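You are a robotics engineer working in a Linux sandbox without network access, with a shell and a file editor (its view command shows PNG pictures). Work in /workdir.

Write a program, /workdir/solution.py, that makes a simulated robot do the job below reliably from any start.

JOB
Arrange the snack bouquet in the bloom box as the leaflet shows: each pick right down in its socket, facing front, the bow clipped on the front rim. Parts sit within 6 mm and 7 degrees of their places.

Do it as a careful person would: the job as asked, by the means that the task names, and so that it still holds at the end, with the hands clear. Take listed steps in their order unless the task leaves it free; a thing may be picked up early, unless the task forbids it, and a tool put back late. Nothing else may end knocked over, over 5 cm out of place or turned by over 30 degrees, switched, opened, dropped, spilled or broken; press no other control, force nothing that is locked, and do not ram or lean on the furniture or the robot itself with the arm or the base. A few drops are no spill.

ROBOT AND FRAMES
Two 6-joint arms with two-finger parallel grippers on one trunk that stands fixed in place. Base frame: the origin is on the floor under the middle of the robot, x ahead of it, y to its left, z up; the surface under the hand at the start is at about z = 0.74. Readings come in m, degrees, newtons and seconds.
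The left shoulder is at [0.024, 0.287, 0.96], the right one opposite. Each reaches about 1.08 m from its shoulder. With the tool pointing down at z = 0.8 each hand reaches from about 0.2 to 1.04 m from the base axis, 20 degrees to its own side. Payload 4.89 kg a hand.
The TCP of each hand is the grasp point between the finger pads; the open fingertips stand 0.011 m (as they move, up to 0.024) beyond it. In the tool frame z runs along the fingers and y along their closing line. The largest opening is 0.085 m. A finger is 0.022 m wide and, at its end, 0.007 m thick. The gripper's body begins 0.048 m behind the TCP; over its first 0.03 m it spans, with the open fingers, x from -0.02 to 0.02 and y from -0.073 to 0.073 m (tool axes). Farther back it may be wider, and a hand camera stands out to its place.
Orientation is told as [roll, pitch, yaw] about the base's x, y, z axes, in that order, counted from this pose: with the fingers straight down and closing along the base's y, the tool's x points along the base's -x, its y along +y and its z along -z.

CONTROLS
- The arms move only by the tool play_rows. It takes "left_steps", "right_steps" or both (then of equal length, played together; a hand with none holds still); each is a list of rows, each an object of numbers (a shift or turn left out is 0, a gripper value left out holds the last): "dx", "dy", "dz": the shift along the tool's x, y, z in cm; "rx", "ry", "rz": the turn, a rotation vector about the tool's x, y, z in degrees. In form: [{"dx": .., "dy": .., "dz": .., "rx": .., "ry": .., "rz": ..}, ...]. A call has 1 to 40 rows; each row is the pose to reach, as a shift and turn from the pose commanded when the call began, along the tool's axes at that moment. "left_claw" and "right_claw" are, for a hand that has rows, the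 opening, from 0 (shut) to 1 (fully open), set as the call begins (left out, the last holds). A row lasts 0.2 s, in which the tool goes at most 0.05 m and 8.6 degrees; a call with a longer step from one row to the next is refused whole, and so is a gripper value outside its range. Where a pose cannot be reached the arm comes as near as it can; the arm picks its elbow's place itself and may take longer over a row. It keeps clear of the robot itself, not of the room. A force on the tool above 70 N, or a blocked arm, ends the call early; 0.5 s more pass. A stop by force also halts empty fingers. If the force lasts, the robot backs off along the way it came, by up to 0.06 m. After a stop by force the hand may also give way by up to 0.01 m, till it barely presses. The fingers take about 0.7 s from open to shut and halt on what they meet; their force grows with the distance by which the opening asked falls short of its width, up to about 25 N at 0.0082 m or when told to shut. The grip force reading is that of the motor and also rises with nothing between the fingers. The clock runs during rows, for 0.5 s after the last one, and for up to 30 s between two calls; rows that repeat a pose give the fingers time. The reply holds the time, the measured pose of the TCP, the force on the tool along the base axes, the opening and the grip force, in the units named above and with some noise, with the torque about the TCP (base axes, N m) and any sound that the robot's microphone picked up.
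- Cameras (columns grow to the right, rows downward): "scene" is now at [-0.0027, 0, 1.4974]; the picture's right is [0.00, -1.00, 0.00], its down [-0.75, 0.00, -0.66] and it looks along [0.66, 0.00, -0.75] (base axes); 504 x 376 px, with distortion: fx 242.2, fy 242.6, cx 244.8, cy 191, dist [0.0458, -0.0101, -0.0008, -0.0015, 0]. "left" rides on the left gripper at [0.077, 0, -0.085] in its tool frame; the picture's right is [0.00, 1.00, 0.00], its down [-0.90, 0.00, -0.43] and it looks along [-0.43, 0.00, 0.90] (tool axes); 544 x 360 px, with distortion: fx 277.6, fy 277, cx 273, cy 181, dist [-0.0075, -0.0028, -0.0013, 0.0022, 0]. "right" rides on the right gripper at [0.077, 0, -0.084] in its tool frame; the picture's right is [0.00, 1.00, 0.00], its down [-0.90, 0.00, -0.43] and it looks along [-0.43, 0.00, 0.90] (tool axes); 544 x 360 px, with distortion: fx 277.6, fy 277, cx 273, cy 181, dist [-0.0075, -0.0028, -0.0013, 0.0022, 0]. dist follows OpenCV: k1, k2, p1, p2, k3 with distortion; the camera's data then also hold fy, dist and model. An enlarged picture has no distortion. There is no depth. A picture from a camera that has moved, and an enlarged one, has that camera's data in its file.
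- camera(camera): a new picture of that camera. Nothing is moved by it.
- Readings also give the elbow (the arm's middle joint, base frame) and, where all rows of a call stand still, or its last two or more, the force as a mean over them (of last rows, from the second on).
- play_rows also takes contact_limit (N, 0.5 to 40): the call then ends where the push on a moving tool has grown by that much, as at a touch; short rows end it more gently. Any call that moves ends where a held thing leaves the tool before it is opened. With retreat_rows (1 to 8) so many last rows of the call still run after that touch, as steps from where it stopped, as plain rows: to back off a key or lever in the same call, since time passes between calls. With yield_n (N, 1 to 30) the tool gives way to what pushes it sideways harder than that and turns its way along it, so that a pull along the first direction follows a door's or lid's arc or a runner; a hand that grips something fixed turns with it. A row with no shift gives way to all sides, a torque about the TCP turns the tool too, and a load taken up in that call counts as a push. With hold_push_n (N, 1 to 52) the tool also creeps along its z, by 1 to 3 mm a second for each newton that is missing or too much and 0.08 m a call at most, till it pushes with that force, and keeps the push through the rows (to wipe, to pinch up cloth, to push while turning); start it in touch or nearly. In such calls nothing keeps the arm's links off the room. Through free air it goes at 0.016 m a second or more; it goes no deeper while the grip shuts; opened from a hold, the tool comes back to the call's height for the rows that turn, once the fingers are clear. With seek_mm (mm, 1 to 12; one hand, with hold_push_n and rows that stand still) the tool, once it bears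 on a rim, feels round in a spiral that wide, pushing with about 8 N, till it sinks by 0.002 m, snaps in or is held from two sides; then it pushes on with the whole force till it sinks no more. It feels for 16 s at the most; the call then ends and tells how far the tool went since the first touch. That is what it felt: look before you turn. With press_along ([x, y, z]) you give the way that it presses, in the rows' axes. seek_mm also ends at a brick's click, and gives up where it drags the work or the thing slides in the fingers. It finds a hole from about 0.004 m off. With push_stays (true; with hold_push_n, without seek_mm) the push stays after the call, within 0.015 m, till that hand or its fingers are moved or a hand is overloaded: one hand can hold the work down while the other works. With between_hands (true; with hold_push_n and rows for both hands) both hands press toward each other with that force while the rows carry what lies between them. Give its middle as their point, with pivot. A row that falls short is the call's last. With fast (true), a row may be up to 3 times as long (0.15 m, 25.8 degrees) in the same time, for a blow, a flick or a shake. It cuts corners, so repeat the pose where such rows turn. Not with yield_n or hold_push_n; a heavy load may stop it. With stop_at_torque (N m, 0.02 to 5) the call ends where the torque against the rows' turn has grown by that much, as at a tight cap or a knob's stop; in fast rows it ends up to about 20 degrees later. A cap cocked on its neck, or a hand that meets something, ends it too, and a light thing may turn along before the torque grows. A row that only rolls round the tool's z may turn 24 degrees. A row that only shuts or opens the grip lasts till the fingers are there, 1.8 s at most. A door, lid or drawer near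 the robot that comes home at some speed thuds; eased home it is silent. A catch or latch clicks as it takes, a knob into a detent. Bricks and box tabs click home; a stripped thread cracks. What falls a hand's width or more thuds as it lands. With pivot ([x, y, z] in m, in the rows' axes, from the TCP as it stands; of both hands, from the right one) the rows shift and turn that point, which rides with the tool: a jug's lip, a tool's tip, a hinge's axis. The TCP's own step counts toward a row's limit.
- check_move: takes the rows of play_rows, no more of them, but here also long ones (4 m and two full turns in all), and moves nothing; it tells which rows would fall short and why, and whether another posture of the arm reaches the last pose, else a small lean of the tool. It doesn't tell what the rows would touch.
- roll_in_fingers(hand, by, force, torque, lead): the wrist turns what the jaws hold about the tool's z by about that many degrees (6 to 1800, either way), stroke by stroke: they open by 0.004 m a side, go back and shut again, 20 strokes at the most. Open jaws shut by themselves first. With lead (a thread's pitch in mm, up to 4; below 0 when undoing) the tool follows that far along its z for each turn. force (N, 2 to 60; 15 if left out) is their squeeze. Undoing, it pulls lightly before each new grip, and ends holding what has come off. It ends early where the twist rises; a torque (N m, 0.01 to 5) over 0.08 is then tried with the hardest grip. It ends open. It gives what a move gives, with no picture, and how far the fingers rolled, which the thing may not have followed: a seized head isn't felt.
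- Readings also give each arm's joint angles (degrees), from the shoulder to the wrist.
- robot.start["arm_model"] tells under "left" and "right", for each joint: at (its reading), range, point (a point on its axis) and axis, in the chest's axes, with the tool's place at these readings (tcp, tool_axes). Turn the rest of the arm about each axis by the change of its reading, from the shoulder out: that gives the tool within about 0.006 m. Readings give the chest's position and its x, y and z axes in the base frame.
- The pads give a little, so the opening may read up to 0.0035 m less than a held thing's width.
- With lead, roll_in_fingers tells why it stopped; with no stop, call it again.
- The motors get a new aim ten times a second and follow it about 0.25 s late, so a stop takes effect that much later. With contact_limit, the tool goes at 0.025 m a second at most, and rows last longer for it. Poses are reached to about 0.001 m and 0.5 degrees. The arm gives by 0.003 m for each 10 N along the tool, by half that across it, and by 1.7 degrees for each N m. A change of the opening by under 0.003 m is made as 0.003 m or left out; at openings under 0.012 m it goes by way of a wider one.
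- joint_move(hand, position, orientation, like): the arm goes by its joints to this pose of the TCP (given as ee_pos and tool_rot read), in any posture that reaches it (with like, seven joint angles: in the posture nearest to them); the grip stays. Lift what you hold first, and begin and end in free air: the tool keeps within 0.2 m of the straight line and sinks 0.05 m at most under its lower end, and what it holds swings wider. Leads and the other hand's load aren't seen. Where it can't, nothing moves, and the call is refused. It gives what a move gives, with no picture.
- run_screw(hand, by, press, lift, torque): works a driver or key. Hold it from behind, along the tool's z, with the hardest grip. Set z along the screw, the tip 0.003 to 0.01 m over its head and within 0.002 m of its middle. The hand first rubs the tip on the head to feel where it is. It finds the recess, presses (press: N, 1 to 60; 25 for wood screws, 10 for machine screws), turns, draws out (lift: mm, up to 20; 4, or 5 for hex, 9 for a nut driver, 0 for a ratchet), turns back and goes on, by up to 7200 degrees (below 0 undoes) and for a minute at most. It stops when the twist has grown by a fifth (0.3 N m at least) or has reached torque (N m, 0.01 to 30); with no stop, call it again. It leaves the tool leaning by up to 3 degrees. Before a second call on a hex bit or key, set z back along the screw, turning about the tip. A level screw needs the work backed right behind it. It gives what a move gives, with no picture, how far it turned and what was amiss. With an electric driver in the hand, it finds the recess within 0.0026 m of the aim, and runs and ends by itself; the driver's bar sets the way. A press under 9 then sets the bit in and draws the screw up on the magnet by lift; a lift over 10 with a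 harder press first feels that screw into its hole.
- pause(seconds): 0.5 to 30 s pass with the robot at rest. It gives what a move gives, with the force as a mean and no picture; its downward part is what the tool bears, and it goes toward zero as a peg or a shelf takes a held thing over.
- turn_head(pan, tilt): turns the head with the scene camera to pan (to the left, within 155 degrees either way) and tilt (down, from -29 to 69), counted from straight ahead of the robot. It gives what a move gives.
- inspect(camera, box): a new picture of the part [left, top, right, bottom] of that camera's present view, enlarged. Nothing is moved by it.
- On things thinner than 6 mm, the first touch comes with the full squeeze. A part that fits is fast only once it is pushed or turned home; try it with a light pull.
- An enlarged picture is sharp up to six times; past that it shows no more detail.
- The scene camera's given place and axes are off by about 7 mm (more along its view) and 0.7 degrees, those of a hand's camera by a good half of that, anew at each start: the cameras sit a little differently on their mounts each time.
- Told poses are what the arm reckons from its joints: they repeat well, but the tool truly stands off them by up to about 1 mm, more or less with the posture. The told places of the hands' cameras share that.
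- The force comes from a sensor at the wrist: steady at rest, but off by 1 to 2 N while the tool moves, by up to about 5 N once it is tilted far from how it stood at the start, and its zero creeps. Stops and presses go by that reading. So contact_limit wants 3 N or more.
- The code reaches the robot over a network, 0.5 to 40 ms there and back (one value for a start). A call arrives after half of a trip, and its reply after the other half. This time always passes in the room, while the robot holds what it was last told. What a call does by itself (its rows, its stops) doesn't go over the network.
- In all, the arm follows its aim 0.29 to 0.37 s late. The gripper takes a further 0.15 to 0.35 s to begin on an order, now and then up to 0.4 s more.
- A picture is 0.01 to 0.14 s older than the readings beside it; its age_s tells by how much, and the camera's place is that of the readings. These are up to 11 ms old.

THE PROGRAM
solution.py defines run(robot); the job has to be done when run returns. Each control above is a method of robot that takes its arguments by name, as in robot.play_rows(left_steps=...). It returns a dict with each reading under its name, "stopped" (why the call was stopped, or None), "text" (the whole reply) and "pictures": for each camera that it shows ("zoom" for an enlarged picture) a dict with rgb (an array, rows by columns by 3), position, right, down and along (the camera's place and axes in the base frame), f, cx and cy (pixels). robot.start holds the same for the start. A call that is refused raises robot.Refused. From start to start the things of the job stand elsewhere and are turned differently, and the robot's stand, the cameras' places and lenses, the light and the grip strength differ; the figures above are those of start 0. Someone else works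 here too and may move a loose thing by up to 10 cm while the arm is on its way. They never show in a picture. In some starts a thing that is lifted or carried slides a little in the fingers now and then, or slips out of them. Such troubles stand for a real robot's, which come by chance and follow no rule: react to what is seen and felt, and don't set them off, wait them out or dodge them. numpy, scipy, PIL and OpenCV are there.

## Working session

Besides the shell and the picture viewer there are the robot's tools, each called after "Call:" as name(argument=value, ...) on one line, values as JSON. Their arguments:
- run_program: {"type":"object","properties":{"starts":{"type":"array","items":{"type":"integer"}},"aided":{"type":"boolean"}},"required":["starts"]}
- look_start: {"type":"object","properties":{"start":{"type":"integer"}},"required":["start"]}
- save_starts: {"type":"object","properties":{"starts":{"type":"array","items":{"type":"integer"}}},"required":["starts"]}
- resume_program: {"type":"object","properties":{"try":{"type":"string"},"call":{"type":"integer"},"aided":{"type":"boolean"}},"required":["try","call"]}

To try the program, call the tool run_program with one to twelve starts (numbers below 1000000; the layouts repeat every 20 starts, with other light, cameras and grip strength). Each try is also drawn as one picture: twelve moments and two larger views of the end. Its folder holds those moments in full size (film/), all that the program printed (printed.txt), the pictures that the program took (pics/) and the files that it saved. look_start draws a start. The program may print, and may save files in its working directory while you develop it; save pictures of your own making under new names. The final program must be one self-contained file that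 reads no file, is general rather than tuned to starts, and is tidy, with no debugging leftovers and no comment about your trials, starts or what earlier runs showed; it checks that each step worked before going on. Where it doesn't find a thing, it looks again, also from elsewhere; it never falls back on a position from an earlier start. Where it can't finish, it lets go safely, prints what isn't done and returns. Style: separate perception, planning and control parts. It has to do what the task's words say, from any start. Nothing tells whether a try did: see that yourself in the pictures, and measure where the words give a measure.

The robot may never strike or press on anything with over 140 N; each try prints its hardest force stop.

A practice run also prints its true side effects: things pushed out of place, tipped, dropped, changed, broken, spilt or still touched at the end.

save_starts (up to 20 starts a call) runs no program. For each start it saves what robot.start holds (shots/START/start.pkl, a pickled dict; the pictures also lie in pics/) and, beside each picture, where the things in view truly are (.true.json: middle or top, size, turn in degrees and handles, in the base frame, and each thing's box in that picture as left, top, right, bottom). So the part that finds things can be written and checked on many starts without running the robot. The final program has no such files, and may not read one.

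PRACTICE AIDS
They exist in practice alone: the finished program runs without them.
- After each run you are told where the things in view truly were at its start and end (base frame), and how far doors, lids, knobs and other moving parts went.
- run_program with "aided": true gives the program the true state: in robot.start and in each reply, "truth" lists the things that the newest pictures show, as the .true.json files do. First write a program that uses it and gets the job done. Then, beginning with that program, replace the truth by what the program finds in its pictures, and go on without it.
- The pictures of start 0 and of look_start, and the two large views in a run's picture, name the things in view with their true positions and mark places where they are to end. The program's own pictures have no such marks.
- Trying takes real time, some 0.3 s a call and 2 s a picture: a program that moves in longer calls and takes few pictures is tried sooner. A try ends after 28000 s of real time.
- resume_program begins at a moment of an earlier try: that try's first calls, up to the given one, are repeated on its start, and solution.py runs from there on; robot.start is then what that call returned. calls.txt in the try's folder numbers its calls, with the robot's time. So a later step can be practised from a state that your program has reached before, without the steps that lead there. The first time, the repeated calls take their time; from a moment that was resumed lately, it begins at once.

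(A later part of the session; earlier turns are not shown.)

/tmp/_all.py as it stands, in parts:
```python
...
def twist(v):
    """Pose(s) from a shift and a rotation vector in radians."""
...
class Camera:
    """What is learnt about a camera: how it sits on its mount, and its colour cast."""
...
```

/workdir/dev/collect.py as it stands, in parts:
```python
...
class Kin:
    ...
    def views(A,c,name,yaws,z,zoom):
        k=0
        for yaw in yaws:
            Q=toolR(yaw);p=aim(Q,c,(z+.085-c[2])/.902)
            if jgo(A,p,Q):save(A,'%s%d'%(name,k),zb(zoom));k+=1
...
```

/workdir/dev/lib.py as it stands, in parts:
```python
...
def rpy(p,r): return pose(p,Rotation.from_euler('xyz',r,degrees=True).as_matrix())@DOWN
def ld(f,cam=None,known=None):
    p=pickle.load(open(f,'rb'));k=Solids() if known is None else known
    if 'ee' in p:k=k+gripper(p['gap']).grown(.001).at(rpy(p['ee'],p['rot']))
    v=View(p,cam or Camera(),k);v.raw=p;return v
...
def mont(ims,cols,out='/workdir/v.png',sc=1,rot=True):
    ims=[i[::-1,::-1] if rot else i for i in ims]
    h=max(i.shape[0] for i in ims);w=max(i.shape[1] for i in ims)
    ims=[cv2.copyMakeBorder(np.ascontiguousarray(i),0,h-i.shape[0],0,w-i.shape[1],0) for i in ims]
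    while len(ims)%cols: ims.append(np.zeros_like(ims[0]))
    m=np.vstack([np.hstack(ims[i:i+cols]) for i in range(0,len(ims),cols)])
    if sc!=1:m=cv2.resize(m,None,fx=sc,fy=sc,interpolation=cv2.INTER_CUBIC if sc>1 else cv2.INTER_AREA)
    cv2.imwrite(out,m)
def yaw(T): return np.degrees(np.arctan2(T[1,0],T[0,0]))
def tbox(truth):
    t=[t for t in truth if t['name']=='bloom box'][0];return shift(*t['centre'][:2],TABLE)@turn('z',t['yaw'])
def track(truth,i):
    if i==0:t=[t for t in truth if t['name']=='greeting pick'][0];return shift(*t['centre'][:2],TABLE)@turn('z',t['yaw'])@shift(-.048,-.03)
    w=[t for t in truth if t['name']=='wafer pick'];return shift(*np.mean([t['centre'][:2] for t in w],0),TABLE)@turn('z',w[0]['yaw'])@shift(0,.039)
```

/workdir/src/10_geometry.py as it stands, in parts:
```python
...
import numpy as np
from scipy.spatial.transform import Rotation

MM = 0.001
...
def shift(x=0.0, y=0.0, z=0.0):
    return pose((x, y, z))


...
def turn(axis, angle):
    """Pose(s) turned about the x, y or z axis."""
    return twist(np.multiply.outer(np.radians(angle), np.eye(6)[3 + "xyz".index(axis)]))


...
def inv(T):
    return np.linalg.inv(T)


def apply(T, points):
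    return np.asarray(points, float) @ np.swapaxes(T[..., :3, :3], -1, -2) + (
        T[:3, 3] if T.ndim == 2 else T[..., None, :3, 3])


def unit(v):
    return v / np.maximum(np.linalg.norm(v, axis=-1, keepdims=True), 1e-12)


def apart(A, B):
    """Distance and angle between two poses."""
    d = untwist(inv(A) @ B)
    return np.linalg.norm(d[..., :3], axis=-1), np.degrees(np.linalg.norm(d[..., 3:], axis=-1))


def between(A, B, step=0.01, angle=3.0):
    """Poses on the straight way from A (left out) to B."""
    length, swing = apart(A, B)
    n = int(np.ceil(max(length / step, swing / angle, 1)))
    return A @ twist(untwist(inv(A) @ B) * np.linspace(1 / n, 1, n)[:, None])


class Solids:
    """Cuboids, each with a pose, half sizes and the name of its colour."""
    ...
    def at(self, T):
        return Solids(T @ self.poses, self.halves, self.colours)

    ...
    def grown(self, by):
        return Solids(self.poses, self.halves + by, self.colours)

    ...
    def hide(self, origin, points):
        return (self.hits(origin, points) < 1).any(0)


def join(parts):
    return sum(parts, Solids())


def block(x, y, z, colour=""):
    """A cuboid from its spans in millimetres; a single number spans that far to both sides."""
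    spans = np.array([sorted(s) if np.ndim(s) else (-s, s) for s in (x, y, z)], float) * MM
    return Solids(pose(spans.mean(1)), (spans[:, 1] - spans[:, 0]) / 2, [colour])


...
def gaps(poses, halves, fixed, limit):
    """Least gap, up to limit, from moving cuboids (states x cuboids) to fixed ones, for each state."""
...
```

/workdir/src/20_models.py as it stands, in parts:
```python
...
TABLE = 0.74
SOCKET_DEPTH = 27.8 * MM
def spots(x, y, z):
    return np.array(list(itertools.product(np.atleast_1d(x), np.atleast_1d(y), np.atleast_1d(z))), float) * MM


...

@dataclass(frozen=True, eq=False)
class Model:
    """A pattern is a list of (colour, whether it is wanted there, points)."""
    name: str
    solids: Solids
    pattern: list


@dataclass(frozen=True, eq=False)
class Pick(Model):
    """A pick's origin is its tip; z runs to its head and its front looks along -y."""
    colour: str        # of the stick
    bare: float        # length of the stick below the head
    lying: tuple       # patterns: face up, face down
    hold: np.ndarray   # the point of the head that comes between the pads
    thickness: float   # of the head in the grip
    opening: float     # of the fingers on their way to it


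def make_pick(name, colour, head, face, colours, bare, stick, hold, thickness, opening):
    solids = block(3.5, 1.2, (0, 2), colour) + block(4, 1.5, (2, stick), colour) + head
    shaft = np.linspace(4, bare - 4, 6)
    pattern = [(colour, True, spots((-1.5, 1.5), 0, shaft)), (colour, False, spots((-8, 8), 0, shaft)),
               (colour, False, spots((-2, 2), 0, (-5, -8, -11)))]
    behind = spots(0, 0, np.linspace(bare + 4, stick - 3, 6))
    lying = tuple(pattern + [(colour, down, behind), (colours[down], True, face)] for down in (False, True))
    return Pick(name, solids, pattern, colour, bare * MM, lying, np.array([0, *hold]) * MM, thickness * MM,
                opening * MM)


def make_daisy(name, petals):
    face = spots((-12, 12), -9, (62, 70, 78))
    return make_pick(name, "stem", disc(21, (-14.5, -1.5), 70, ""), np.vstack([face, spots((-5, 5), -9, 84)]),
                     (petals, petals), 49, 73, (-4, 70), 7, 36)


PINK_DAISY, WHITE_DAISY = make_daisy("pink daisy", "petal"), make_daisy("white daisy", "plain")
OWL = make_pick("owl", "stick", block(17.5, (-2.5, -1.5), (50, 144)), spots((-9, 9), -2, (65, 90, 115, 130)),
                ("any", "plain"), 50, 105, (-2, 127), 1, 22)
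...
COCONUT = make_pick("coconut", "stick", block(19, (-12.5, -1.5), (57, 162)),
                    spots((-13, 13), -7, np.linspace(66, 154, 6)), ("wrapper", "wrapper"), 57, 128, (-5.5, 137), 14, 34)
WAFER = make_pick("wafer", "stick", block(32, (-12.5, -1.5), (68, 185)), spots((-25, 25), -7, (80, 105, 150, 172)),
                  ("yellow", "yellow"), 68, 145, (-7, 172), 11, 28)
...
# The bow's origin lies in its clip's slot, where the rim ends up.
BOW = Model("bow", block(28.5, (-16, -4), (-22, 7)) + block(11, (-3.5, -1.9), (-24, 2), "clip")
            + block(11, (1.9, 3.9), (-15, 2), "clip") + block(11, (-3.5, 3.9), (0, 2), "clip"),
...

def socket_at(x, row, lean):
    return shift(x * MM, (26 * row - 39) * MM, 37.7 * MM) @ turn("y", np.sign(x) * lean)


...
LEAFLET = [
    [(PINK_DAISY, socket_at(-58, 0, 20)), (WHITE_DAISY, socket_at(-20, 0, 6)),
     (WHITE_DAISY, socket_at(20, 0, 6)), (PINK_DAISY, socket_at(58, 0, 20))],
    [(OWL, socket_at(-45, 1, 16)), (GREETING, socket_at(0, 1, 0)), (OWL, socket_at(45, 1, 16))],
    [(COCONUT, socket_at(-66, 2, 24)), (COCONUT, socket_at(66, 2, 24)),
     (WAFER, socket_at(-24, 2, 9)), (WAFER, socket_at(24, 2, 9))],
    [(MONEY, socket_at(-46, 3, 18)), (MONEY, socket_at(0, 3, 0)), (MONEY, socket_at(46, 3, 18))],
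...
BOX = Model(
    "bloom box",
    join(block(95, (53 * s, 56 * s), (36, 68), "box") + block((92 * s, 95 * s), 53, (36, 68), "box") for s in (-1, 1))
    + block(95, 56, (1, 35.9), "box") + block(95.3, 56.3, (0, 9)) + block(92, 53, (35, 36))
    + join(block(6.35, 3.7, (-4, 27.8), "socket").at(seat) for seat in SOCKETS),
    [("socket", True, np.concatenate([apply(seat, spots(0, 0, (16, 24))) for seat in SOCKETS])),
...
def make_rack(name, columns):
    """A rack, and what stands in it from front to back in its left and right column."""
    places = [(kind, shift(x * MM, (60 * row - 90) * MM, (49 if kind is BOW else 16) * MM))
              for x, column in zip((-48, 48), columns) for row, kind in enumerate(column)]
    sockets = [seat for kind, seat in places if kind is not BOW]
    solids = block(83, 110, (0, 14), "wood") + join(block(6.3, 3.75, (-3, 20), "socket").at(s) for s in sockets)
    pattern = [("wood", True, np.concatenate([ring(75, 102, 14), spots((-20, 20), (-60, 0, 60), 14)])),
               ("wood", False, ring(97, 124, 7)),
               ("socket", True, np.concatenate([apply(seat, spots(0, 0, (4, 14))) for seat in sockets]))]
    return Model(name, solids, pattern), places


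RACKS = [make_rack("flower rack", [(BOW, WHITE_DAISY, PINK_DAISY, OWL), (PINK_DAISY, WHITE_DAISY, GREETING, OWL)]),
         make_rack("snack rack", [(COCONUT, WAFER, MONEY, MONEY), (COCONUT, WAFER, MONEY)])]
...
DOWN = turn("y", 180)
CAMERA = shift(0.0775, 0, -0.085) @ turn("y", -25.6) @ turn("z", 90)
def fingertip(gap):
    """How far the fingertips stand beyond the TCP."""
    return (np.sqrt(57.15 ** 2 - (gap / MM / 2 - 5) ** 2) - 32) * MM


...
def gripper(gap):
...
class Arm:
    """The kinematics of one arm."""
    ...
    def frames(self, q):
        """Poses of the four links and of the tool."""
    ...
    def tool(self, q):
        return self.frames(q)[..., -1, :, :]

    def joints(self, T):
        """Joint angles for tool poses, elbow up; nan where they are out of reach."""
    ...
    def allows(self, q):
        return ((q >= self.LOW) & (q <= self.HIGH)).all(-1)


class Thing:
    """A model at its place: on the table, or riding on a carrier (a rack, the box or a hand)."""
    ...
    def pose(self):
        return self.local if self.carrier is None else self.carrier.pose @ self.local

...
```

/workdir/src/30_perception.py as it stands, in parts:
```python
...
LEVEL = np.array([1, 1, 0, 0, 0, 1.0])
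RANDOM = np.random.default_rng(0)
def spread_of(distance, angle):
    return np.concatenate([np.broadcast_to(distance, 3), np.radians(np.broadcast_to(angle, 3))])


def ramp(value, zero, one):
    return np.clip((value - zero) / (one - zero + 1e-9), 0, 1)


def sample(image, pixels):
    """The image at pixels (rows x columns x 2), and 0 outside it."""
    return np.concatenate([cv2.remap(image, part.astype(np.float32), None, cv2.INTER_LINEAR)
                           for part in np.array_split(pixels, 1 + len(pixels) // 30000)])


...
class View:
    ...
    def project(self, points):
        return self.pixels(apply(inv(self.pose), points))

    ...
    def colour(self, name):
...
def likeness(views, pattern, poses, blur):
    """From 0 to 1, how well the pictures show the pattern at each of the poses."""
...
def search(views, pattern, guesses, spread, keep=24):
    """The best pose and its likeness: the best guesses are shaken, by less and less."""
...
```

View /workdir/v.png

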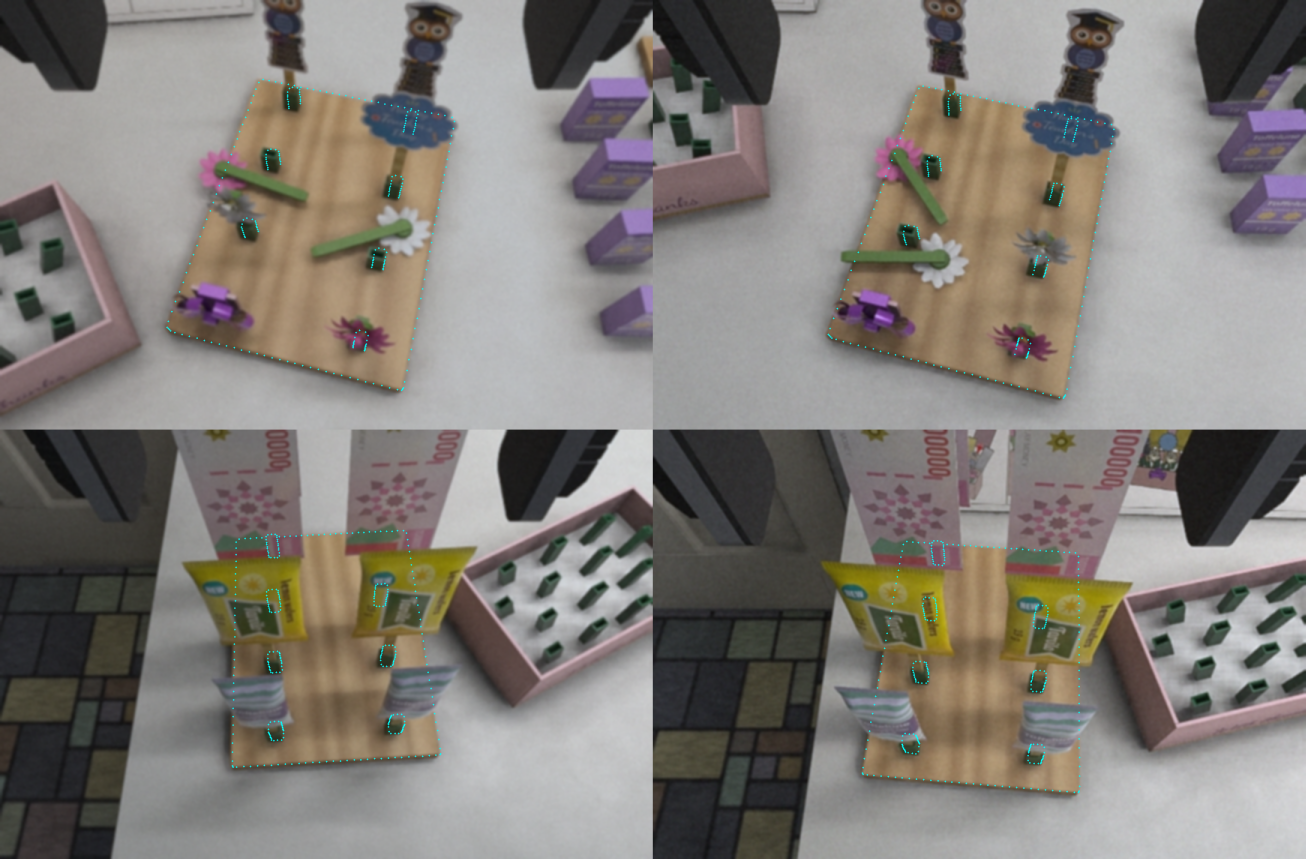

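```bash
cd /workdir; sed -i 's/block(6.3, 3.75, (-3, 20), "socket")/block(6.3, 3.7, (-3, 18.5), "socket")/' src/20_models.py
sed -i 's/^from scipy.spatial.transform import Rotation/from scipy.sparse.csgraph import dijkstra\nfrom scipy.spatial.transform import Rotation/' src/10_geometry.py
cat >> src/30_perception.py <<'E'


def on_table(xs, ys, heights=(0,)):
    return np.array(list(itertools.product(xs, ys, TABLE + np.asarray(heights))))


def around(place, radius, step, heights=(0,)):
    offsets = np.arange(-radius, radius + step / 2, step)
    return on_table(place[0] + offsets, place[1] + offsets, heights)


def placed(points, turns=np.eye(4)[None]):
    """Each of the poses in turns, shifted to each of the points."""
    T = np.repeat(turns[None], len(points), 0)
    T[..., :3, 3] += points[:, None]
    return T.reshape(-1, 4, 4)


def likeliest(views, pattern, points, blur, count):
    """The points at which a pattern that does not depend on the turn suits best."""
    return points[np.argsort(-likeness(views, pattern, placed(points), blur))[:count]]


def find_stand(views, model, load, places):
    """The pose and likeness of the box or a rack, with the given load, near one of the places."""
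    pattern = model.pattern + [(part.model.face, True, apply(part.local, part.model.head)) for part in load
                               if part.model.face in ("clip", "yellow")][:2]
    name, _, points = max(model.pattern, key=lambda group: group[1] * len(group[2]))
    circle = apply(turn("z", np.arange(0, 360, 30)), spots((45, 70), 0, points[:, 2].mean() / MM)).reshape(-1, 3)
    guesses = placed(likeliest(views, [(name, True, circle)], places, 0.015, 1500), turn("z", np.arange(0, 360, 6)))
    return search(views, pattern, guesses, spread_of(0.007, 4) * LEVEL, keep=40)


def find_lying(views, kind, place, radius):
    """The pose and likeness of a pick that lies near the place, and whether it lies face down."""
    anchor = shift(z=-0.5 * kind.bare)
    points = likeliest(views, [(kind.colour, True, spots(0, 0, 0))],
                       around(place, radius, 0.003, np.arange(0.002, 0.04, 0.006)), 0.002, 1500)
    results = []
    for down, pattern in enumerate(kind.lying):
        turns = turn("z", np.arange(0, 360, 6)) @ turn("x", 90 if down else -90) @ anchor
        results.append(search(views, pattern, placed(points, turns), spread_of(0.003, (7, 3, 3))))
    return max(results, key=lambda result: result[1])


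def presence(views, part):
    """How much of what should show of a part does show, from 0 to 1."""
    name, points = part.model.sign
    points, values = apply(part.pose, points), [0.5]
    for view in views:
        pixels = view.project(points)
        seen = ((pixels > 0) & (pixels < view.hue.shape[::-1])).all(1) & ~view.known.hide(view.pose[:3, 3], points)
        values += list(sample(cv2.dilate(view.colour(name), np.ones((5, 5))), pixels[None])[0, seen])
    return np.mean(values)


def surface_points(views):
    """Points of whatever has a texture, in the first view's frame, from pictures taken a little apart."""
    def detail(view):
        grey = np.log(view.image.mean(2))
        return grey - cv2.GaussianBlur(grey, (0, 0), 3)

    def lens(view):
        return np.array([[view.f, 0, view.centre[0]], [0, view.f, view.centre[1]], [0, 0, 1]])

    first, details = views[0], [detail(view) for view in views]
    nearness = np.linspace(1 / 1.1, 1 / 0.22, 110)
    costs = np.zeros((len(nearness),) + first.hue.shape, np.float32)
    for view, image in zip(views[1:], details[1:]):
        T = inv(view.pose) @ first.pose
        for cost, w in zip(costs, nearness):
            H = lens(view) @ (T[:3, :3] + np.outer(T[:3, 3], (0, 0, w))) @ inv(lens(first))
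            seen = cv2.warpPerspective(image, H, image.shape[::-1], flags=cv2.INTER_LINEAR | cv2.WARP_INVERSE_MAP)
            cost += cv2.blur((seen - details[0]) ** 2, (9, 9)) / (len(views) - 1)
    best, least, energy = costs.argmin(0), costs.min(0), cv2.blur(details[0] ** 2, (9, 9))
    costs[np.abs(np.arange(len(nearness))[:, None, None] - best) < 6] = np.inf
    sure = ((least < 0.3 * energy) & (costs.min(0) > 2.5 * least) & (best > 0) & (details[0] ** 2 > 0.5 * energy)
            & (energy > 0.02 ** 2) & (cv2.erode(first.free, np.ones((15, 15))) > 0))
    rows, columns = np.nonzero(sure)
    return np.column_stack([columns, rows, np.ones(len(rows))]) @ inv(lens(first)).T / nearness[best[sure], None]


def columns_under(points, cell=0.02):
    """Upright cuboids from the table up to the points, where enough of these lie together."""
    cells, index = np.unique(np.floor(points[:, :2] / cell), axis=0, return_inverse=True)
    columns = []
    for k in range(len(cells)):
        members = points[index.ravel() == k]
        if len(members) >= 10:
            low, high = np.percentile(members[:, :2], (5, 95), axis=0)
            top = np.sort(members[:, 2])[-6]
            columns.append(Solids(shift(*(low + high) / 2, (TABLE + top) / 2), (*(high - low) / 2, (top - TABLE) / 2), [""]))
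    return join(columns).grown(0.004)


def bare_places(views):
    """Places on the table near the robot with nothing round them, the barest first."""
    patch = apply(turn("z", np.arange(0, 360, 20)), spots((25, 55, 85, 110), 0, 0)).reshape(-1, 3)
    points = on_table(np.arange(0.3, 0.62, 0.04), np.arange(-0.24, 0.25, 0.04))
    score = likeness(views, [("plain", True, patch)], placed(points), 0.005)
    return points[np.argsort(0.3 * np.linalg.norm(points[:, :2] - (0.42, 0), axis=1) - score)[:12]]
E
python3 - <<'E'
s=open('/workdir/src/20_models.py').read()
a=s.index('@dataclass(frozen=True, eq=False)\nclass Model');b=s.index('def make_daisy')
s=s[:a]+'''@dataclass(frozen=True, eq=False)
class Model:
    name: str
    solids: Solids
    pattern: list      # of (colour, whether it is wanted there, points)


@dataclass(frozen=True, eq=False)
class Part(Model):
    face: str          # colour of the head's front
    head: np.ndarray   # points in the head
    sign: tuple        # a colour and points that show whether the part is at a place
    hold: np.ndarray   # the point that comes between the pads
    thickness: float   # in the grip
    opening: float     # of the fingers on their way to it


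@dataclass(frozen=True, eq=False)
class Pick(Part):
    """A pick's origin is its tip; z runs to its head and its front looks along -y."""
    colour: str        # of the stick
    bare: float        # length of the stick below the head
    lying: tuple       # patterns: face up, face down


def make_pick(name, colour, body, head, colours, bare, stick, hold, thickness, opening):
    solids = block(3.5, 1.2, (0, 2), colour) + block(4, 1.5, (2, stick), colour) + body
    shaft = np.linspace(4, bare - 4, 6)
    pattern = [(colour, True, spots((-1.5, 1.5), 0, shaft)), (colour, False, spots((-8, 8), 0, shaft)),
               (colour, False, spots((-2, 2), 0, (-5, -8, -11)))]
    behind = spots(0, 0, np.linspace(bare + 4, stick - 3, 6))
    lying = tuple(pattern + [(colour, down, behind), (colours[down], True, head)] for down in (False, True))
    sign = colour, spots((-4.5, 4.5), (-2, 2), np.linspace(31, bare - 2, 5))
    return Pick(name, solids, pattern, colours[0], head, sign, np.array([0, *hold]) * MM, thickness * MM,
                opening * MM, colour, bare * MM, lying)


'''+s[b:]
a=s.index('BOW = Model(');b=s.index('def socket_at')
s=s[:a]+'''LOOPS = spots((-20, -8, 0, 8, 20), -10, (-8, -2))
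BOW = Part("bow", block(28.5, (-16, -4), (-22, 7)) + block(11, (-3.5, -1.9), (-24, 2), "clip")
           + block(11, (1.9, 3.9), (-15, 2), "clip") + block(11, (-3.5, 3.9), (0, 2), "clip"),
           [("clip", True, LOOPS)], "clip", LOOPS, ("clip", spots((-8, 0, 8), (-2, 2), 2.5)),
           np.array([0, -11, -4]) * MM, 50 * MM, 72 * MM)


'''+s[b:]
open('/workdir/src/20_models.py','w').write(s)
E
cat > src/40_planning.py <<'E'


# ======================================================================================
# Planning
# ======================================================================================

UP = np.array([0, 0, 1.0])
TABLETOP = block((0, 1500), 1500, (640, 740))
TRUNK = block((-250, 130), 330, (700, 1100)) + block((-120, 70), 110, (1100, 1600))
HOVER = SOCKET_DEPTH + 0.011
LIFT = 0.048


class Trouble(Exception):
    """A step could not be done as planned."""


class World:
    """All that is known of the table."""

    def __init__(self, hands):
        self.hands, self.box, self.racks, self.parts = hands, None, [], []
        self.clutter = block((450, 1500), 1500, (740, 1010))
        self.bare = []

    def other(self, hand):
        return self.hands[hand is self.hands[0]]

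    def load(self, carrier):
        return [part for part in self.parts if part.carrier is carrier]

    def things(self, *without):
        """Solids of the things and arms, but for those named and what these carry."""
        things = [thing for thing in [self.box] + self.racks + self.parts if thing and thing.carrier not in without]
        return join(each.solids() for each in things + self.hands if each not in without)

    def mover(self, hand, gap, *without, load=Solids(), more=Solids()):
        fixed = self.things(hand, *without) + self.clutter + TABLETOP + TRUNK + more
        return Mover(hand.arm, gripper(gap) + load, fixed)

    def carrier(self, hand):
        """The mover for a hand as it is, with what it holds."""
        return self.mover(hand, hand.gap, load=join(part.model.solids.at(part.local) for part in self.load(hand)))


class Mover:
    """An arm with its tool among solids that stand still."""

    def __init__(self, arm, tool, fixed):
        self.arm, self.fixed = arm, fixed
        self.body = arm.links[1:] + tool
        self.frame = np.minimum(np.arange(1, len(self.body) + 1), 4)

    def room(self, q, limit):
        poses = self.arm.frames(q)[:, self.frame] @ self.body.poses
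        return np.concatenate([gaps(part, self.body.halves, self.fixed, limit)
                               for part in np.array_split(poses, 1 + len(poses) // 40)])

    def strain(self, tools, least, ample=0.02):
        """How awkward each series of tool poses is; inf if out of reach, or with less room than the least."""
        q = self.arm.joints(tools)
        fine = self.arm.allows(q).all(1)
        cost = np.full(len(tools), np.inf)
        if fine.any():
            q, tools = q[fine], tools[fine]
            room = self.room(q.reshape(-1, 6), ample).reshape(q.shape[:2]).min(1)
            awkward = 2 * (1 + tools[..., 2, 2]) + ramp(q[..., 2], 40, 14) ** 2 + ramp(np.abs(q[..., 5]), 150, 170) / 2
            cost[fine] = np.where(room < least, np.inf, 3 * (1 - room / ample) ** 2 + awkward.max(1))
        return cost

    def stopovers(self, start, goal):
        """Postures to try between two tool poses: next to either of them, and anywhere between."""
        tools = []
        for T in (start, goal):
            ways = np.vstack([np.zeros(3), T[:3, 0], -T[:3, 0], T[:3, 1], -T[:3, 1], (-1, 0, 0)]) * (1, 1, 0)
            tools += [pose(way * far + UP * high) @ T for way in ways for far in (0.05, 0.12) for high in (0.02, 0.1, 0.2)]
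        q = self.arm.joints(np.array([start, goal]))
        blends = self.arm.tool(q[0] + RANDOM.uniform(-0.1, 1.1, (120, 1)) * (q[1] - q[0]))
        blends[:, :3, 3] += RANDOM.uniform((-0.2, -0.15, -0.03), (0.04, 0.15, 0.2), (120, 3))
        q = self.arm.joints(np.concatenate([tools, blends]))
        return np.unique(q[self.arm.allows(q)], axis=0)

    def route(self, start, goal, slope):
        """Postures from one tool pose to another. The room asked for grows with the distance from both."""
        ends = np.array([start, goal])
        nodes = self.arm.joints(ends)
        if not np.isfinite(nodes).all():
            return None
        spare = self.room(nodes, 0.03)

        def clear(q):
            far = np.linalg.norm(self.arm.tool(q)[:, None, :3, 3] - ends[:, :3, 3], axis=2)
            return self.room(q, 0.03) > np.minimum(spare + slope * far, 0.012 + 0.12 * slope).min(1) - 0.002

        def passable(a, b):
            count = int(np.linalg.norm((b - a) * LEVERS) / 0.008) + 2
            return all(clear(np.linspace(a, b, n)).all() for n in (8, count))

        if passable(*nodes):
            return nodes
        more = self.stopovers(start, goal)
        nodes = np.vstack([nodes, more[clear(more)]])
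        cost, proven = np.linalg.norm((nodes[:, None] - nodes) * LEVERS, axis=2) ** 1.2 + 0.06, set()
        for _ in range(400):
            length, before = dijkstra(cost, indices=1, return_predecessors=True)
            if np.isinf(length[0]):
                break
            path = [0]
            while path[-1] != 1:
                path.append(before[path[-1]])
            for a, b in zip(path, path[1:]):
                if (a, b) not in proven and not passable(nodes[a], nodes[b]):
                    cost[a, b] = cost[b, a] = np.inf
                    break
                proven.add((a, b))
            else:
                return nodes[path]
        return None


LEVERS = np.radians([0.8, 0.8, 0.7, 0.5, 0.5, 0.15])


def rising(place, grips, height):
    """For each grip, the tool's poses as the part rises from its place along its own z."""
    return place @ placed(np.outer(np.linspace(0, height, 5), UP)) @ grips[:, None]


def viewpoints(mover, points, count, distances, tilts, screen, axis=UP):
    """Tool poses from which the camera sees the points past the screen, from different sides of the axis."""
    aim = np.radians(17)
    spots_seen = CAMERA[:3, 3] + np.outer(distances, (-np.sin(aim), 0, np.cos(aim)))
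    turns = turn("z", np.arange(0, 360, 20))[:, None] @ turn("y", np.degrees(aim) - np.array(tilts)) @ DOWN
    tools = (pose(points.mean(0)) @ turns[:, :, None] @ placed(-spots_seen)).reshape(-1, 4, 4)
    cost = mover.strain(tools[:, None], 0.02, 0.04) / 2
    eyes = (tools @ CAMERA)[:, :3, 3]
    for k in np.flatnonzero(np.isfinite(cost)):
        hidden = screen.hide(eyes[k], points).mean()
        cost[k] += 6 * hidden if hidden < 0.8 else np.inf
    sides, chosen = unit(np.cross(eyes - points.mean(0), axis)), []
    while len(chosen) < count and np.isfinite(cost.min()):
        k = cost.argmin()
        chosen.append(tools[k])
        alike = sides @ sides[k]
        cost += np.where(alike > 0.9, np.inf, 3 * alike ** 2 if count < 3 else 1.5 * alike)
    return sorted(chosen, key=lambda T: mover.arm.joints(T)[5])


def top_grips(kind):
    """Tool poses in a part's frame that take it from above, and how little each is liked."""
    if kind is BOW:
        options = [(shift(y=ahead) @ turn("x", lean) @ turn("z", 90), lean / 90 - 60 * ahead)
                   for lean in (0, 10, 20, 30, 40, 50) for ahead in (0, -0.003)]
    else:
        options = [(turn("y", lean), (lean / 36) ** 2) for lean in (0, 12, -12, 24, -24, 36, -36)]
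    grips = [pose(kind.hold) @ T @ turn("z", side) @ DOWN @ shift(z=0.0125 - fingertip(kind.thickness))
             for T, _ in options for side in (0, 180)]
    return np.array(grips), np.repeat([cost for _, cost in options], 2)


def strain_at(world, hand, part, place, grips):
    """The strain of taking the part up from a place, or of setting it there, with each grip."""
    mover = world.mover(hand, part.model.opening, part, world.other(hand))
    return mover.strain(rising(place, grips, LIFT), 0.001, 0.012)


def plan_fetch(world, part, seat):
    """The hand and the grip that take a part from its rack to its seat in the box."""
    grips, dislike = top_grips(part.model)
    costs = np.array([dislike + strain_at(world, hand, part, part.pose, grips)
                      + strain_at(world, hand, part, world.box.pose @ seat, grips)
                      + 2 * np.linalg.norm((hand.arm.base - part.pose)[:2, 3]) for hand in world.hands])
    if np.isinf(costs.min()):
        raise Trouble(f"no grip takes the {part.model.name} to its place")
    side, k = np.unravel_index(costs.argmin(), costs.shape)
    return world.hands[side], grips[k]
E
cat > /tmp/t5.py <<'E'
import sys,json;sys.path.insert(0,'/workdir/dev')
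from lib import *
import lib
class H:
    def __init__(s,side):s.side=side;s.arm=Arm(side);s.gap=.085;s.pose=shift(.32,.62*s.arm.sign,1.15)@DOWN
    def solids(s):
        F=s.arm.frames(s.arm.joints(s.pose));return s.arm.links.at(F[:4])+gripper(s.gap).at(s.pose)
def truth(s):
    T={}
    for c in ['scene','left','right']:
        for t in json.load(open(f'/workdir/shots/{s}/pics/000_{c}.true.json'))['things']:T[(t['name'],tuple(t['centre']))]=t
    return list(T.values())
def mkworld(s):
    tr=truth(s);W=World([H('left'),H('right')]);W.clutter=Solids();W.box=Thing(BOX,tbox(tr))
    for i,(M,pl) in enumerate(RACKS):
        R=Thing(M,track(tr,i));W.racks.append(R);W.parts+=[Thing(k,p,R) for k,p in pl]
    return W
if __name__=='__main__':
  for s in range(20):
    W=mkworld(s);out=[];t=time.time()
    for step in LEAFLET:
        for kind,seat in step:
            res=[]
            for p in [p for p in W.parts if p.model is kind and p.carrier is not W.box]:
                try:
                    h,g=plan_fetch(W,p,seat);res.append((p,h,g))
                except Trouble:pass
            if res:
                p,h,g=res[0];z=g[:3,2];out.append('%s%+03d'%(h.side[0],np.degrees(np.arcsin(z[1] if kind is BOW else z[0]))))
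            else:out.append('XXXX');p=[p for p in W.parts if p.model is kind and p.carrier is not W.box][0]
            p.carrier,p.local=W.box,seat
    print('%2d'%s,W.box.pose[:2,3],'%4d'%yaw(W.box.pose),' '.join(out),round(time.time()-t,1))
E
python3 /tmp/t5.py
```

```text
 0 [ 0.69 -0.01]   39 r+00 r+00 r+00 r+35 r+12 r+12 r+24 XXXX XXXX l+00 l+00 l+00 l+00 l+00 XXXX 0.3
 1 [0.61 0.04]  -59 r+36 r+00 r+00 r+00 r+00 r+00 r+00 XXXX XXXX l+00 l+00 l+00 l+00 l+12 XXXX 0.3
 2 [ 0.56 -0.04]  -62 r-12 r+00 r+00 r+35 r+00 r+00 r+00 XXXX XXXX l+00 l+00 l+00 l+00 r+11 XXXX 0.2
 3 [ 0.67 -0.05] -117 r-36 r+00 r+00 r+35 r-11 r+00 r+00 XXXX XXXX l+00 l+00 l+00 l+00 r+00 XXXX 0.2
 4 [0.75 0.08]  -84 r-24 r+00 r+00 r+36 r-24 r+00 r+00 XXXX XXXX l+00 l+00 l+00 l+00 l+24 XXXX 0.2
 5 [ 0.53 -0.05] -155 l+35 r+00 r+00 r+00 r+00 r+00 r+00 XXXX XXXX l+00 l+00 l+00 l+00 l+00 XXXX 0.3
 6 [ 0.66 -0.04]  -15 r+35 r+00 r+00 r+00 r+00 r+00 r+00 XXXX XXXX l+00 l+00 l+00 l+00 l+24 XXXX 0.2
 7 [0.62 0.09]  -76 r-12 r+00 r+00 r+36 r-11 r+00 r+00 XXXX XXXX l+00 l+00 l-24 l+00 l+24 XXXX 0.3
 8 [ 0.61 -0.  ] -122 r-12 r+00 r+00 r+35 r+00 r+00 r+00 XXXX XXXX l+00 l+00 l+00 l+00 l+00 XXXX 0.2
 9 [ 0.69 -0.08] -137 r-36 r+00 r+00 r+35 r-12 r+00 r+00 XXXX XXXX l+00 l+00 r-24 l-11 l+00 XXXX 0.3
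10 [0.54 0.1 ]   43 l+35 r+00 r+00 r+12 r+00 r+00 r+12 XXXX XXXX l+00 l+00 l+00 l+00 l+00 XXXX 0.2
11 [ 0.6  -0.06]  -38 r+35 r+00 r+00 r+00 r+00 r+00 r+00 XXXX XXXX l+00 l+00 l+00 l+00 r+00 XXXX 0.2
12 [ 0.57 -0.02]  139 r+36 r+00 r+00 r+12 r+00 r+00 r+00 XXXX XXXX l+00 l+00 l-12 l+00 l+00 XXXX 0.2
13 [ 0.64 -0.1 ]  106 r+35 r+00 r+00 r+24 r+00 r+00 r+00 XXXX XXXX r+00 l+00 r-12 l+00 l+00 XXXX 0.2
14 [0.63 0.05]   66 r+35 r+00 r+00 r+12 r+00 r+00 r+12 XXXX XXXX l+00 l+00 l+00 l+00 l+00 XXXX 0.2
15 [0.48 0.09]  163 r+35 r+00 r+00 r+00 r+00 r+00 r+00 XXXX XXXX l+00 l+00 l+00 l+00 l+00 XXXX 0.3
16 [0.58 0.04]  -18 r+35 r+00 r+00 r+00 r+00 r+00 r+00 XXXX XXXX l+00 l+00 l+00 l+00 l+12 XXXX 0.3
17 [0.71 0.05]    7 r+00 r+00 r+00 r+35 r+00 r+00 r+24 XXXX XXXX l+00 l+00 l+00 l+00 l+24 XXXX 0.3
18 [ 0.58 -0.07]  -88 r-12 r+00 r+00 r+36 r+00 r+00 r+00 XXXX XXXX l+00 l+00 l+00 l+00 r+00 XXXX 0.3
19 [0.56 0.15]  150 r+00 r+00 r+00 r+36 r+00 r+00 r+00 XXXX XXXX l+00 l+00 l+00 l+00 l+00 XXXX 0.3
```

```bash
cd /workdir; cat > /tmp/t6.py <<'E'
import sys;sys.path.insert(0,'/workdir/dev')
from lib import *
h=pickle.load(open('/workdir/runs/006_start4/bow_0_hold.pk','rb'));print({k:v for k,v in h.items() if k.startswith('right_') and ('ee' in k or 'rot' in k)} if isinstance(h,dict) else h)
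ims=[]
for a in ('0','90','-90','150'):
    cam=Camera();cam.mount=twist(np.array([1.59,-1.3,-2.79,1.55,-.09,1.66])*1e-3)
    v=ld(f'/workdir/runs/006_start4/bow_{a}.pkl',cam);h=pickle.load(open(f'/workdir/runs/006_start4/bow_{a}_hold.pk','rb'))
    T=rpy(h['right_ee_pos'],h['right_tool_rot'])
    c=T[:3,3]+T[:3,2]*.028;d=unit((c-v.pose[:3,3])*(1,1,0));ex=np.cross(d,UP)
    xs=np.arange(-45,45,.2);zs=np.arange(35,-35,-.2);P=c+(xs[None,:,None]*ex+zs[:,None,None]*UP)*MM
    im=np.clip(sample(v.image,v.project(P))*200,0,255).astype(np.uint8)[:,:,::-1].copy()
    for x in range(-40,41,10):cv2.line(im,(225+5*x,0),(225+5*x,350),(255,255,0) if x else (0,255,255),1)
    for z in range(-30,31,10):cv2.line(im,(0,175-5*z),(450,175-5*z),(255,255,0) if z else (0,255,255),1)
    print(a,T[:3,:3].T@ex,v.pose[:3,3]-c);ims.append(im)
for f in ('004_start4/bow_0','006_start4/bow_ownz'):ims.append(cv2.resize(pickle.load(open(f'/workdir/runs/{f}.pkl','rb'))['rgb'][::-1,::-1,::-1],(450,298)))
mont(ims,3,rot=False,sc=1.3)
E
python3 /tmp/t6.py
```

```text
{'right_ee_pos': [0.3804, -0.0001, 1.0699], 'right_tool_rot': [0.0, 0.1, 0.2]}
0 [1.   0.01 0.  ] [0.   0.32 0.08]
90 [-0.01  1.    0.  ] [0.   0.32 0.08]
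-90 [ 0.01 -1.    0.  ] [0.   0.32 0.08]
150 [-0.87  0.5   0.  ] [0.   0.32 0.08]Traceback (most recent call last):
  File "/tmp/t6.py", line 15, in <module>
    for f in ('004_start4/bow_0','006_start4/bow_ownz'):ims.append(cv2.resize(pickle.load(open(f'/workdir/runs/{f}.pkl','rb'))['rgb'][::-1,::-1,::-1],(450,298)))
                                                                              ~~~~~~~~~~~~~~~~~~~~~~~~~~~~~~~~~~~~~~~~~~~~~~~~^^^^^^^
KeyError: 'rgb'
```

View /workdir/v.png

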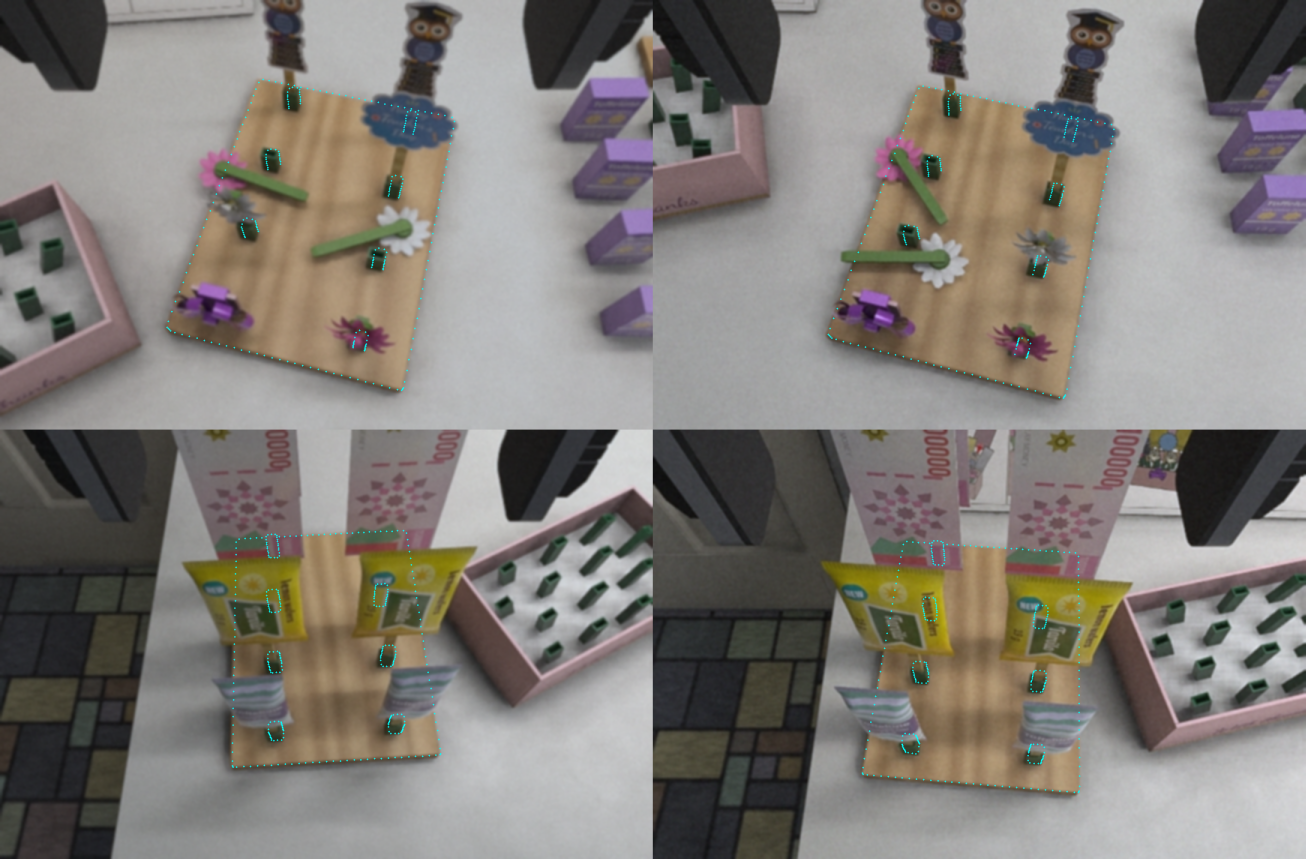

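```bash
cd /workdir; python3 - <<'E'
s=open('/tmp/t6.py').read()
s=s.replace("ims.append(cv2.resize(pickle.load(open(f'/workdir/runs/{f}.pkl','rb'))['rgb'][::-1,::-1,::-1],(450,298)))","o=pickle.load(open(f'/workdir/runs/{f}.pkl','rb'));o=o if 'rgb' in o else list(o.get('pictures',o).values())[0];ims.append(cv2.resize(o['rgb'][::-1,::-1,::-1],(450,298)))")
open('/tmp/t6.py','w').write(s)
E
python3 /tmp/t6.py && echo drawn
```

```text
{'right_ee_pos': [0.3804, -0.0001, 1.0699], 'right_tool_rot': [0.0, 0.1, 0.2]}
0 [1.   0.01 0.  ] [0.   0.32 0.08]
90 [-0.01  1.    0.  ] [0.   0.32 0.08]
-90 [ 0.01 -1.    0.  ] [0.   0.32 0.08]
150 [-0.87  0.5   0.  ] [0.   0.32 0.08]
drawn
```

View /workdir/v.png

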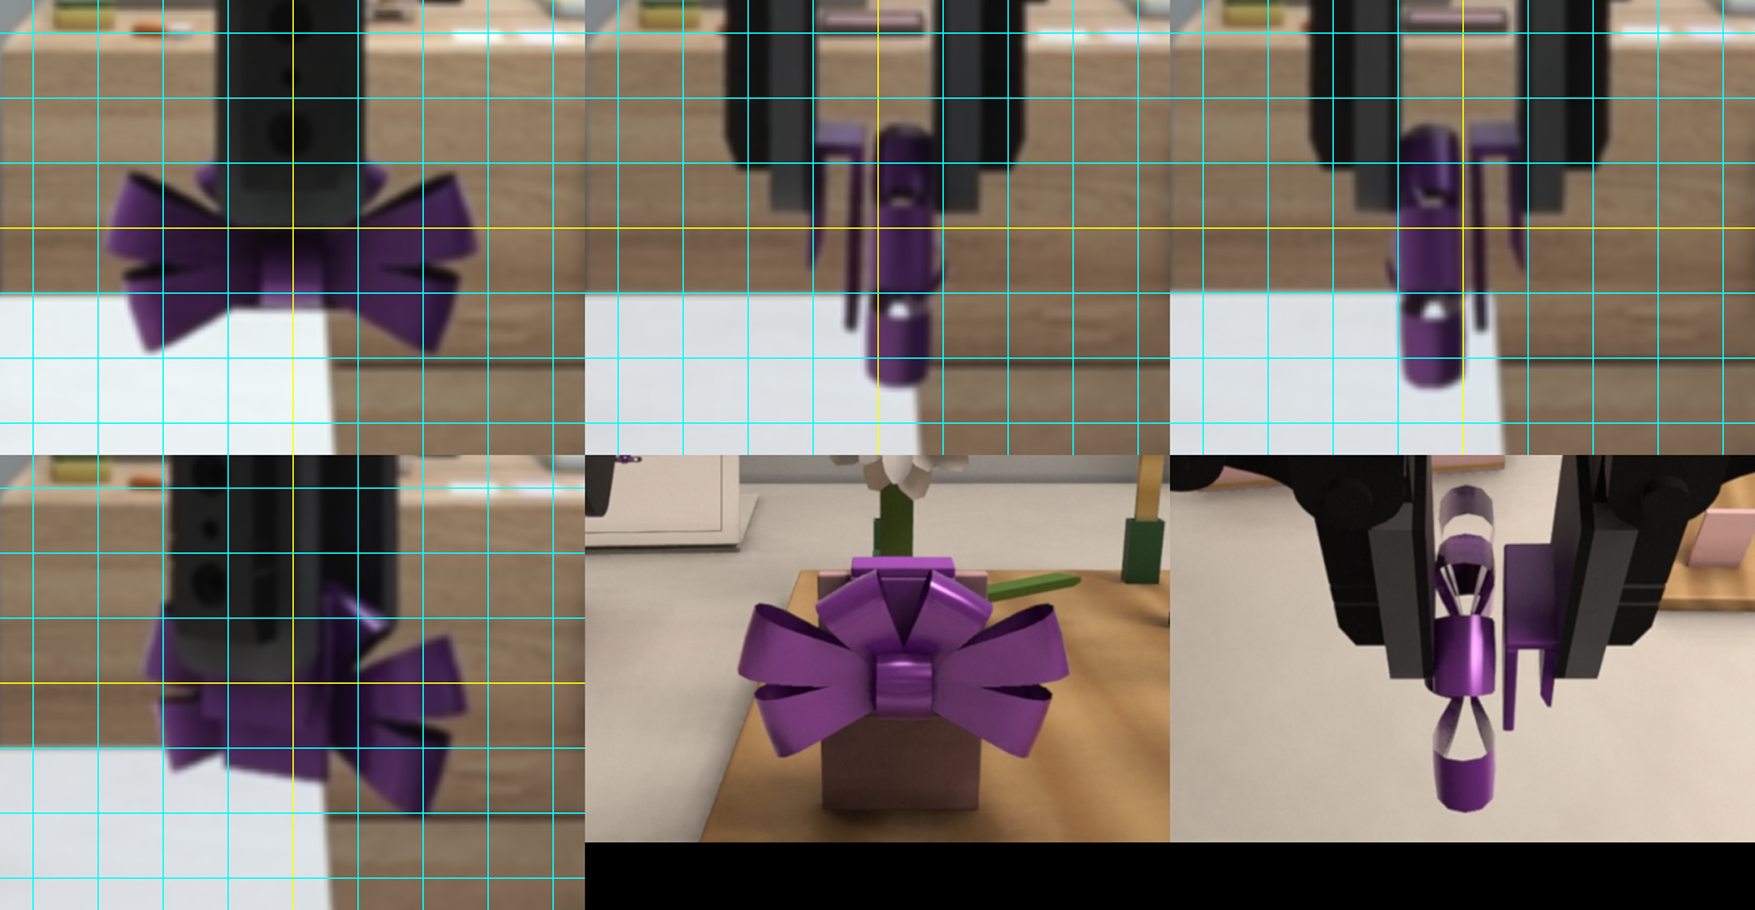

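```bash
cd /workdir; python3 - <<'E'
s=open('src/20_models.py').read()
a=s.index('LOOPS = ');b=s.index('def socket_at')
s=s[:a]+'''LOOPS = spots((-20, -8, 0, 8, 20), -10, (-17, -11))
BOW = Part("bow", block(9, (-3.5, -1.8), (-26, 0), "clip") + block(9, (1.8, 3.7), (-16, 0), "clip")
           + block(9, (-3.5, 3.7), (0, 2.2), "clip")
           + join(block(5.5, (-15, -5.3), (0, length), "clip").at(shift(z=-17 * MM) @ turn("y", side * angle))
                  for angle, length in ((27, 20), (72, 28), (108, 26)) for side in (-1, 1)),
           [("clip", True, LOOPS), ("clip", False, spots((-36, 36), -10, (-20, -10)))], "clip", LOOPS, ("clip", LOOPS),
           np.array([0, -4, -19]) * MM, 55 * MM, 72 * MM)


'''+s[b:]
s=s.replace('(49 if kind is BOW else 16)','(58.5 if kind is BOW else 16)')
s=s.replace('''[(COCONUT, socket_at(-66, 2, 24)), (COCONUT, socket_at(66, 2, 24)),
     (WAFER, socket_at(-24, 2, 9)), (WAFER, socket_at(24, 2, 9))]''','''[(WAFER, socket_at(-24, 2, 9)), (WAFER, socket_at(24, 2, 9)),
     (COCONUT, socket_at(-66, 2, 24)), (COCONUT, socket_at(66, 2, 24))]''')
s=s.replace("49, 73, (-4, 70), 7, 36)","49, 73, (-4, 73), 7, 30)").replace("(-5.5, 137), 14, 34)","(-5.5, 137), 14, 28)")
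s=s.replace('''    pattern = [("wood", True''','''    solids += join(block(15, 1.5, (-44, 0)).at(seat) for kind, seat in places if kind is BOW)
    pattern = [("wood", True''')
open('src/20_models.py','w').write(s)
s=open('src/40_planning.py').read()
a=s.index('def top_grips');b=s.index('def strain_at')
s=s[:a]+'''def top_grips(kind):
    """Tool poses in a part's frame that take it from above, and how little each is liked."""
    if kind is BOW:  # across its loops, with the fingers in front of the box's wall
        options = [(turn("x", lean) @ shift(y=-0.011) @ turn("z", 90), (lean / 45) ** 2) for lean in range(0, 51, 10)]
    else:
        options = [(turn("y", lean) @ shift(z=-0.0125), (lean / 36) ** 2) for lean in range(-36, 37, 12)]
    grips = [pose(kind.hold) @ T @ turn("z", side) @ DOWN @ shift(z=-fingertip(kind.thickness))
             for T, _ in options for side in (0, 180)]
    return np.array(grips), np.repeat([cost for _, cost in options], 2)


'''+s[b:]
open('src/40_planning.py','w').write(s)
E
cp /tmp/t5.py dev/static.py; python3 dev/static.py
```

```text
 0 [ 0.69 -0.01]   39 r+00 r+00 r+00 r+35 r+12 r+12 r+24 l+00 l+00 l-12 l+12 l+00 l+00 l+00 r+10 0.2
 1 [0.61 0.04]  -59 r+36 r+00 r+00 r+00 r+00 r+00 r+00 l+00 l+00 l-12 l+12 l+00 l+00 l+12 r+10 0.2
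 2 [ 0.56 -0.04]  -62 r-12 r+00 r+00 r+35 r+00 r+00 r+00 l+00 l+00 l+11 r+12 l+00 l+00 r+11 XXXX 0.2
 3 [ 0.67 -0.05] -117 r-35 r+00 r+00 r+35 r-11 r+00 r+00 l+00 l+00 l-12 l+11 l+00 l+00 r+00 r+10 0.2
 4 [0.75 0.08]  -84 r-24 r+00 r+00 r+35 r-24 r+00 r+00 l+00 l+00 l-12 l+24 l+00 l+00 l+24 r+10 0.2
 5 [ 0.53 -0.05] -155 l+35 r+00 r+00 r+00 r+00 r+00 r+00 l+00 l+00 l-11 l+12 l+00 l+00 l+00 XXXX 0.2
 6 [ 0.66 -0.04]  -15 r+35 r+00 r+00 r+00 r+00 r+00 r+00 l+00 l+00 l-11 r+12 l+00 l+00 l+24 r+10 0.2
 7 [0.62 0.09]  -76 r-12 r+00 r+00 r+35 r-11 r+00 r+00 l+00 l+00 l+35 l+12 l-24 l+00 l+24 r+10 0.2
 8 [ 0.61 -0.  ] -122 r-12 r+00 r+00 r+35 r+00 r+00 r+00 l+00 l+00 l-12 l+12 l+00 l+00 l+00 r+20 0.2
 9 [ 0.69 -0.08] -137 r-36 r+00 r+00 r+35 r-12 r+00 r+00 l+00 l+00 l-24 l+11 r-24 l-11 l+00 r+20 0.2
10 [0.54 0.1 ]   43 l+35 r+00 r+00 r+12 r+00 r+00 r+12 l+00 l+00 l-11 l+24 l+00 l+00 l+00 r+10 0.2
11 [ 0.6  -0.06]  -38 r+35 r+00 r+00 r+00 r+00 r+00 r+00 l+00 l+00 l-11 r+12 l+00 l+00 r+00 r+10 0.2
12 [ 0.57 -0.02]  139 r+36 r+00 r+00 r+12 r+00 r+00 r+00 l+00 l+00 l-12 l+11 l-12 l+00 l+00 r+20 0.2
13 [ 0.64 -0.1 ]  106 r+36 r+00 r+00 r+24 r+00 r+00 r+00 r+00 l+00 r-12 l+11 r-12 l+00 l+00 XXXX 0.2
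14 [0.63 0.05]   66 r+35 r+00 r+00 r+11 r+00 r+00 r+12 l+00 l+00 l-12 l+12 l+00 l+00 l+00 r+10 0.2
15 [0.48 0.09]  163 r+35 r+00 r+00 r+00 r+00 r+00 r+00 l+00 l+00 l-12 l+11 l+00 l+00 l+00 r+20 0.2
16 [0.58 0.04]  -18 r+35 r+00 r+00 r+00 r+00 r+00 r+00 l+00 l+00 l-11 l+12 l+00 l+00 l+12 r+10 0.2
17 [0.71 0.05]    7 r+00 r+00 r+00 r+35 r+00 r+00 r+24 l+00 l+00 l-11 l+24 l+00 l+00 l+24 r+10 0.2
18 [ 0.58 -0.07]  -88 r-12 r+00 r+00 r+36 r+00 r+00 r+00 l+00 l+00 l-35 r+12 l+00 l+00 r+00 r+10 0.2
19 [0.56 0.15]  150 r+00 r+00 r+00 r+36 r+00 r+00 r+00 l+00 l+00 l-12 l+11 l+00 l+00 l+00 l+10 0.2
```

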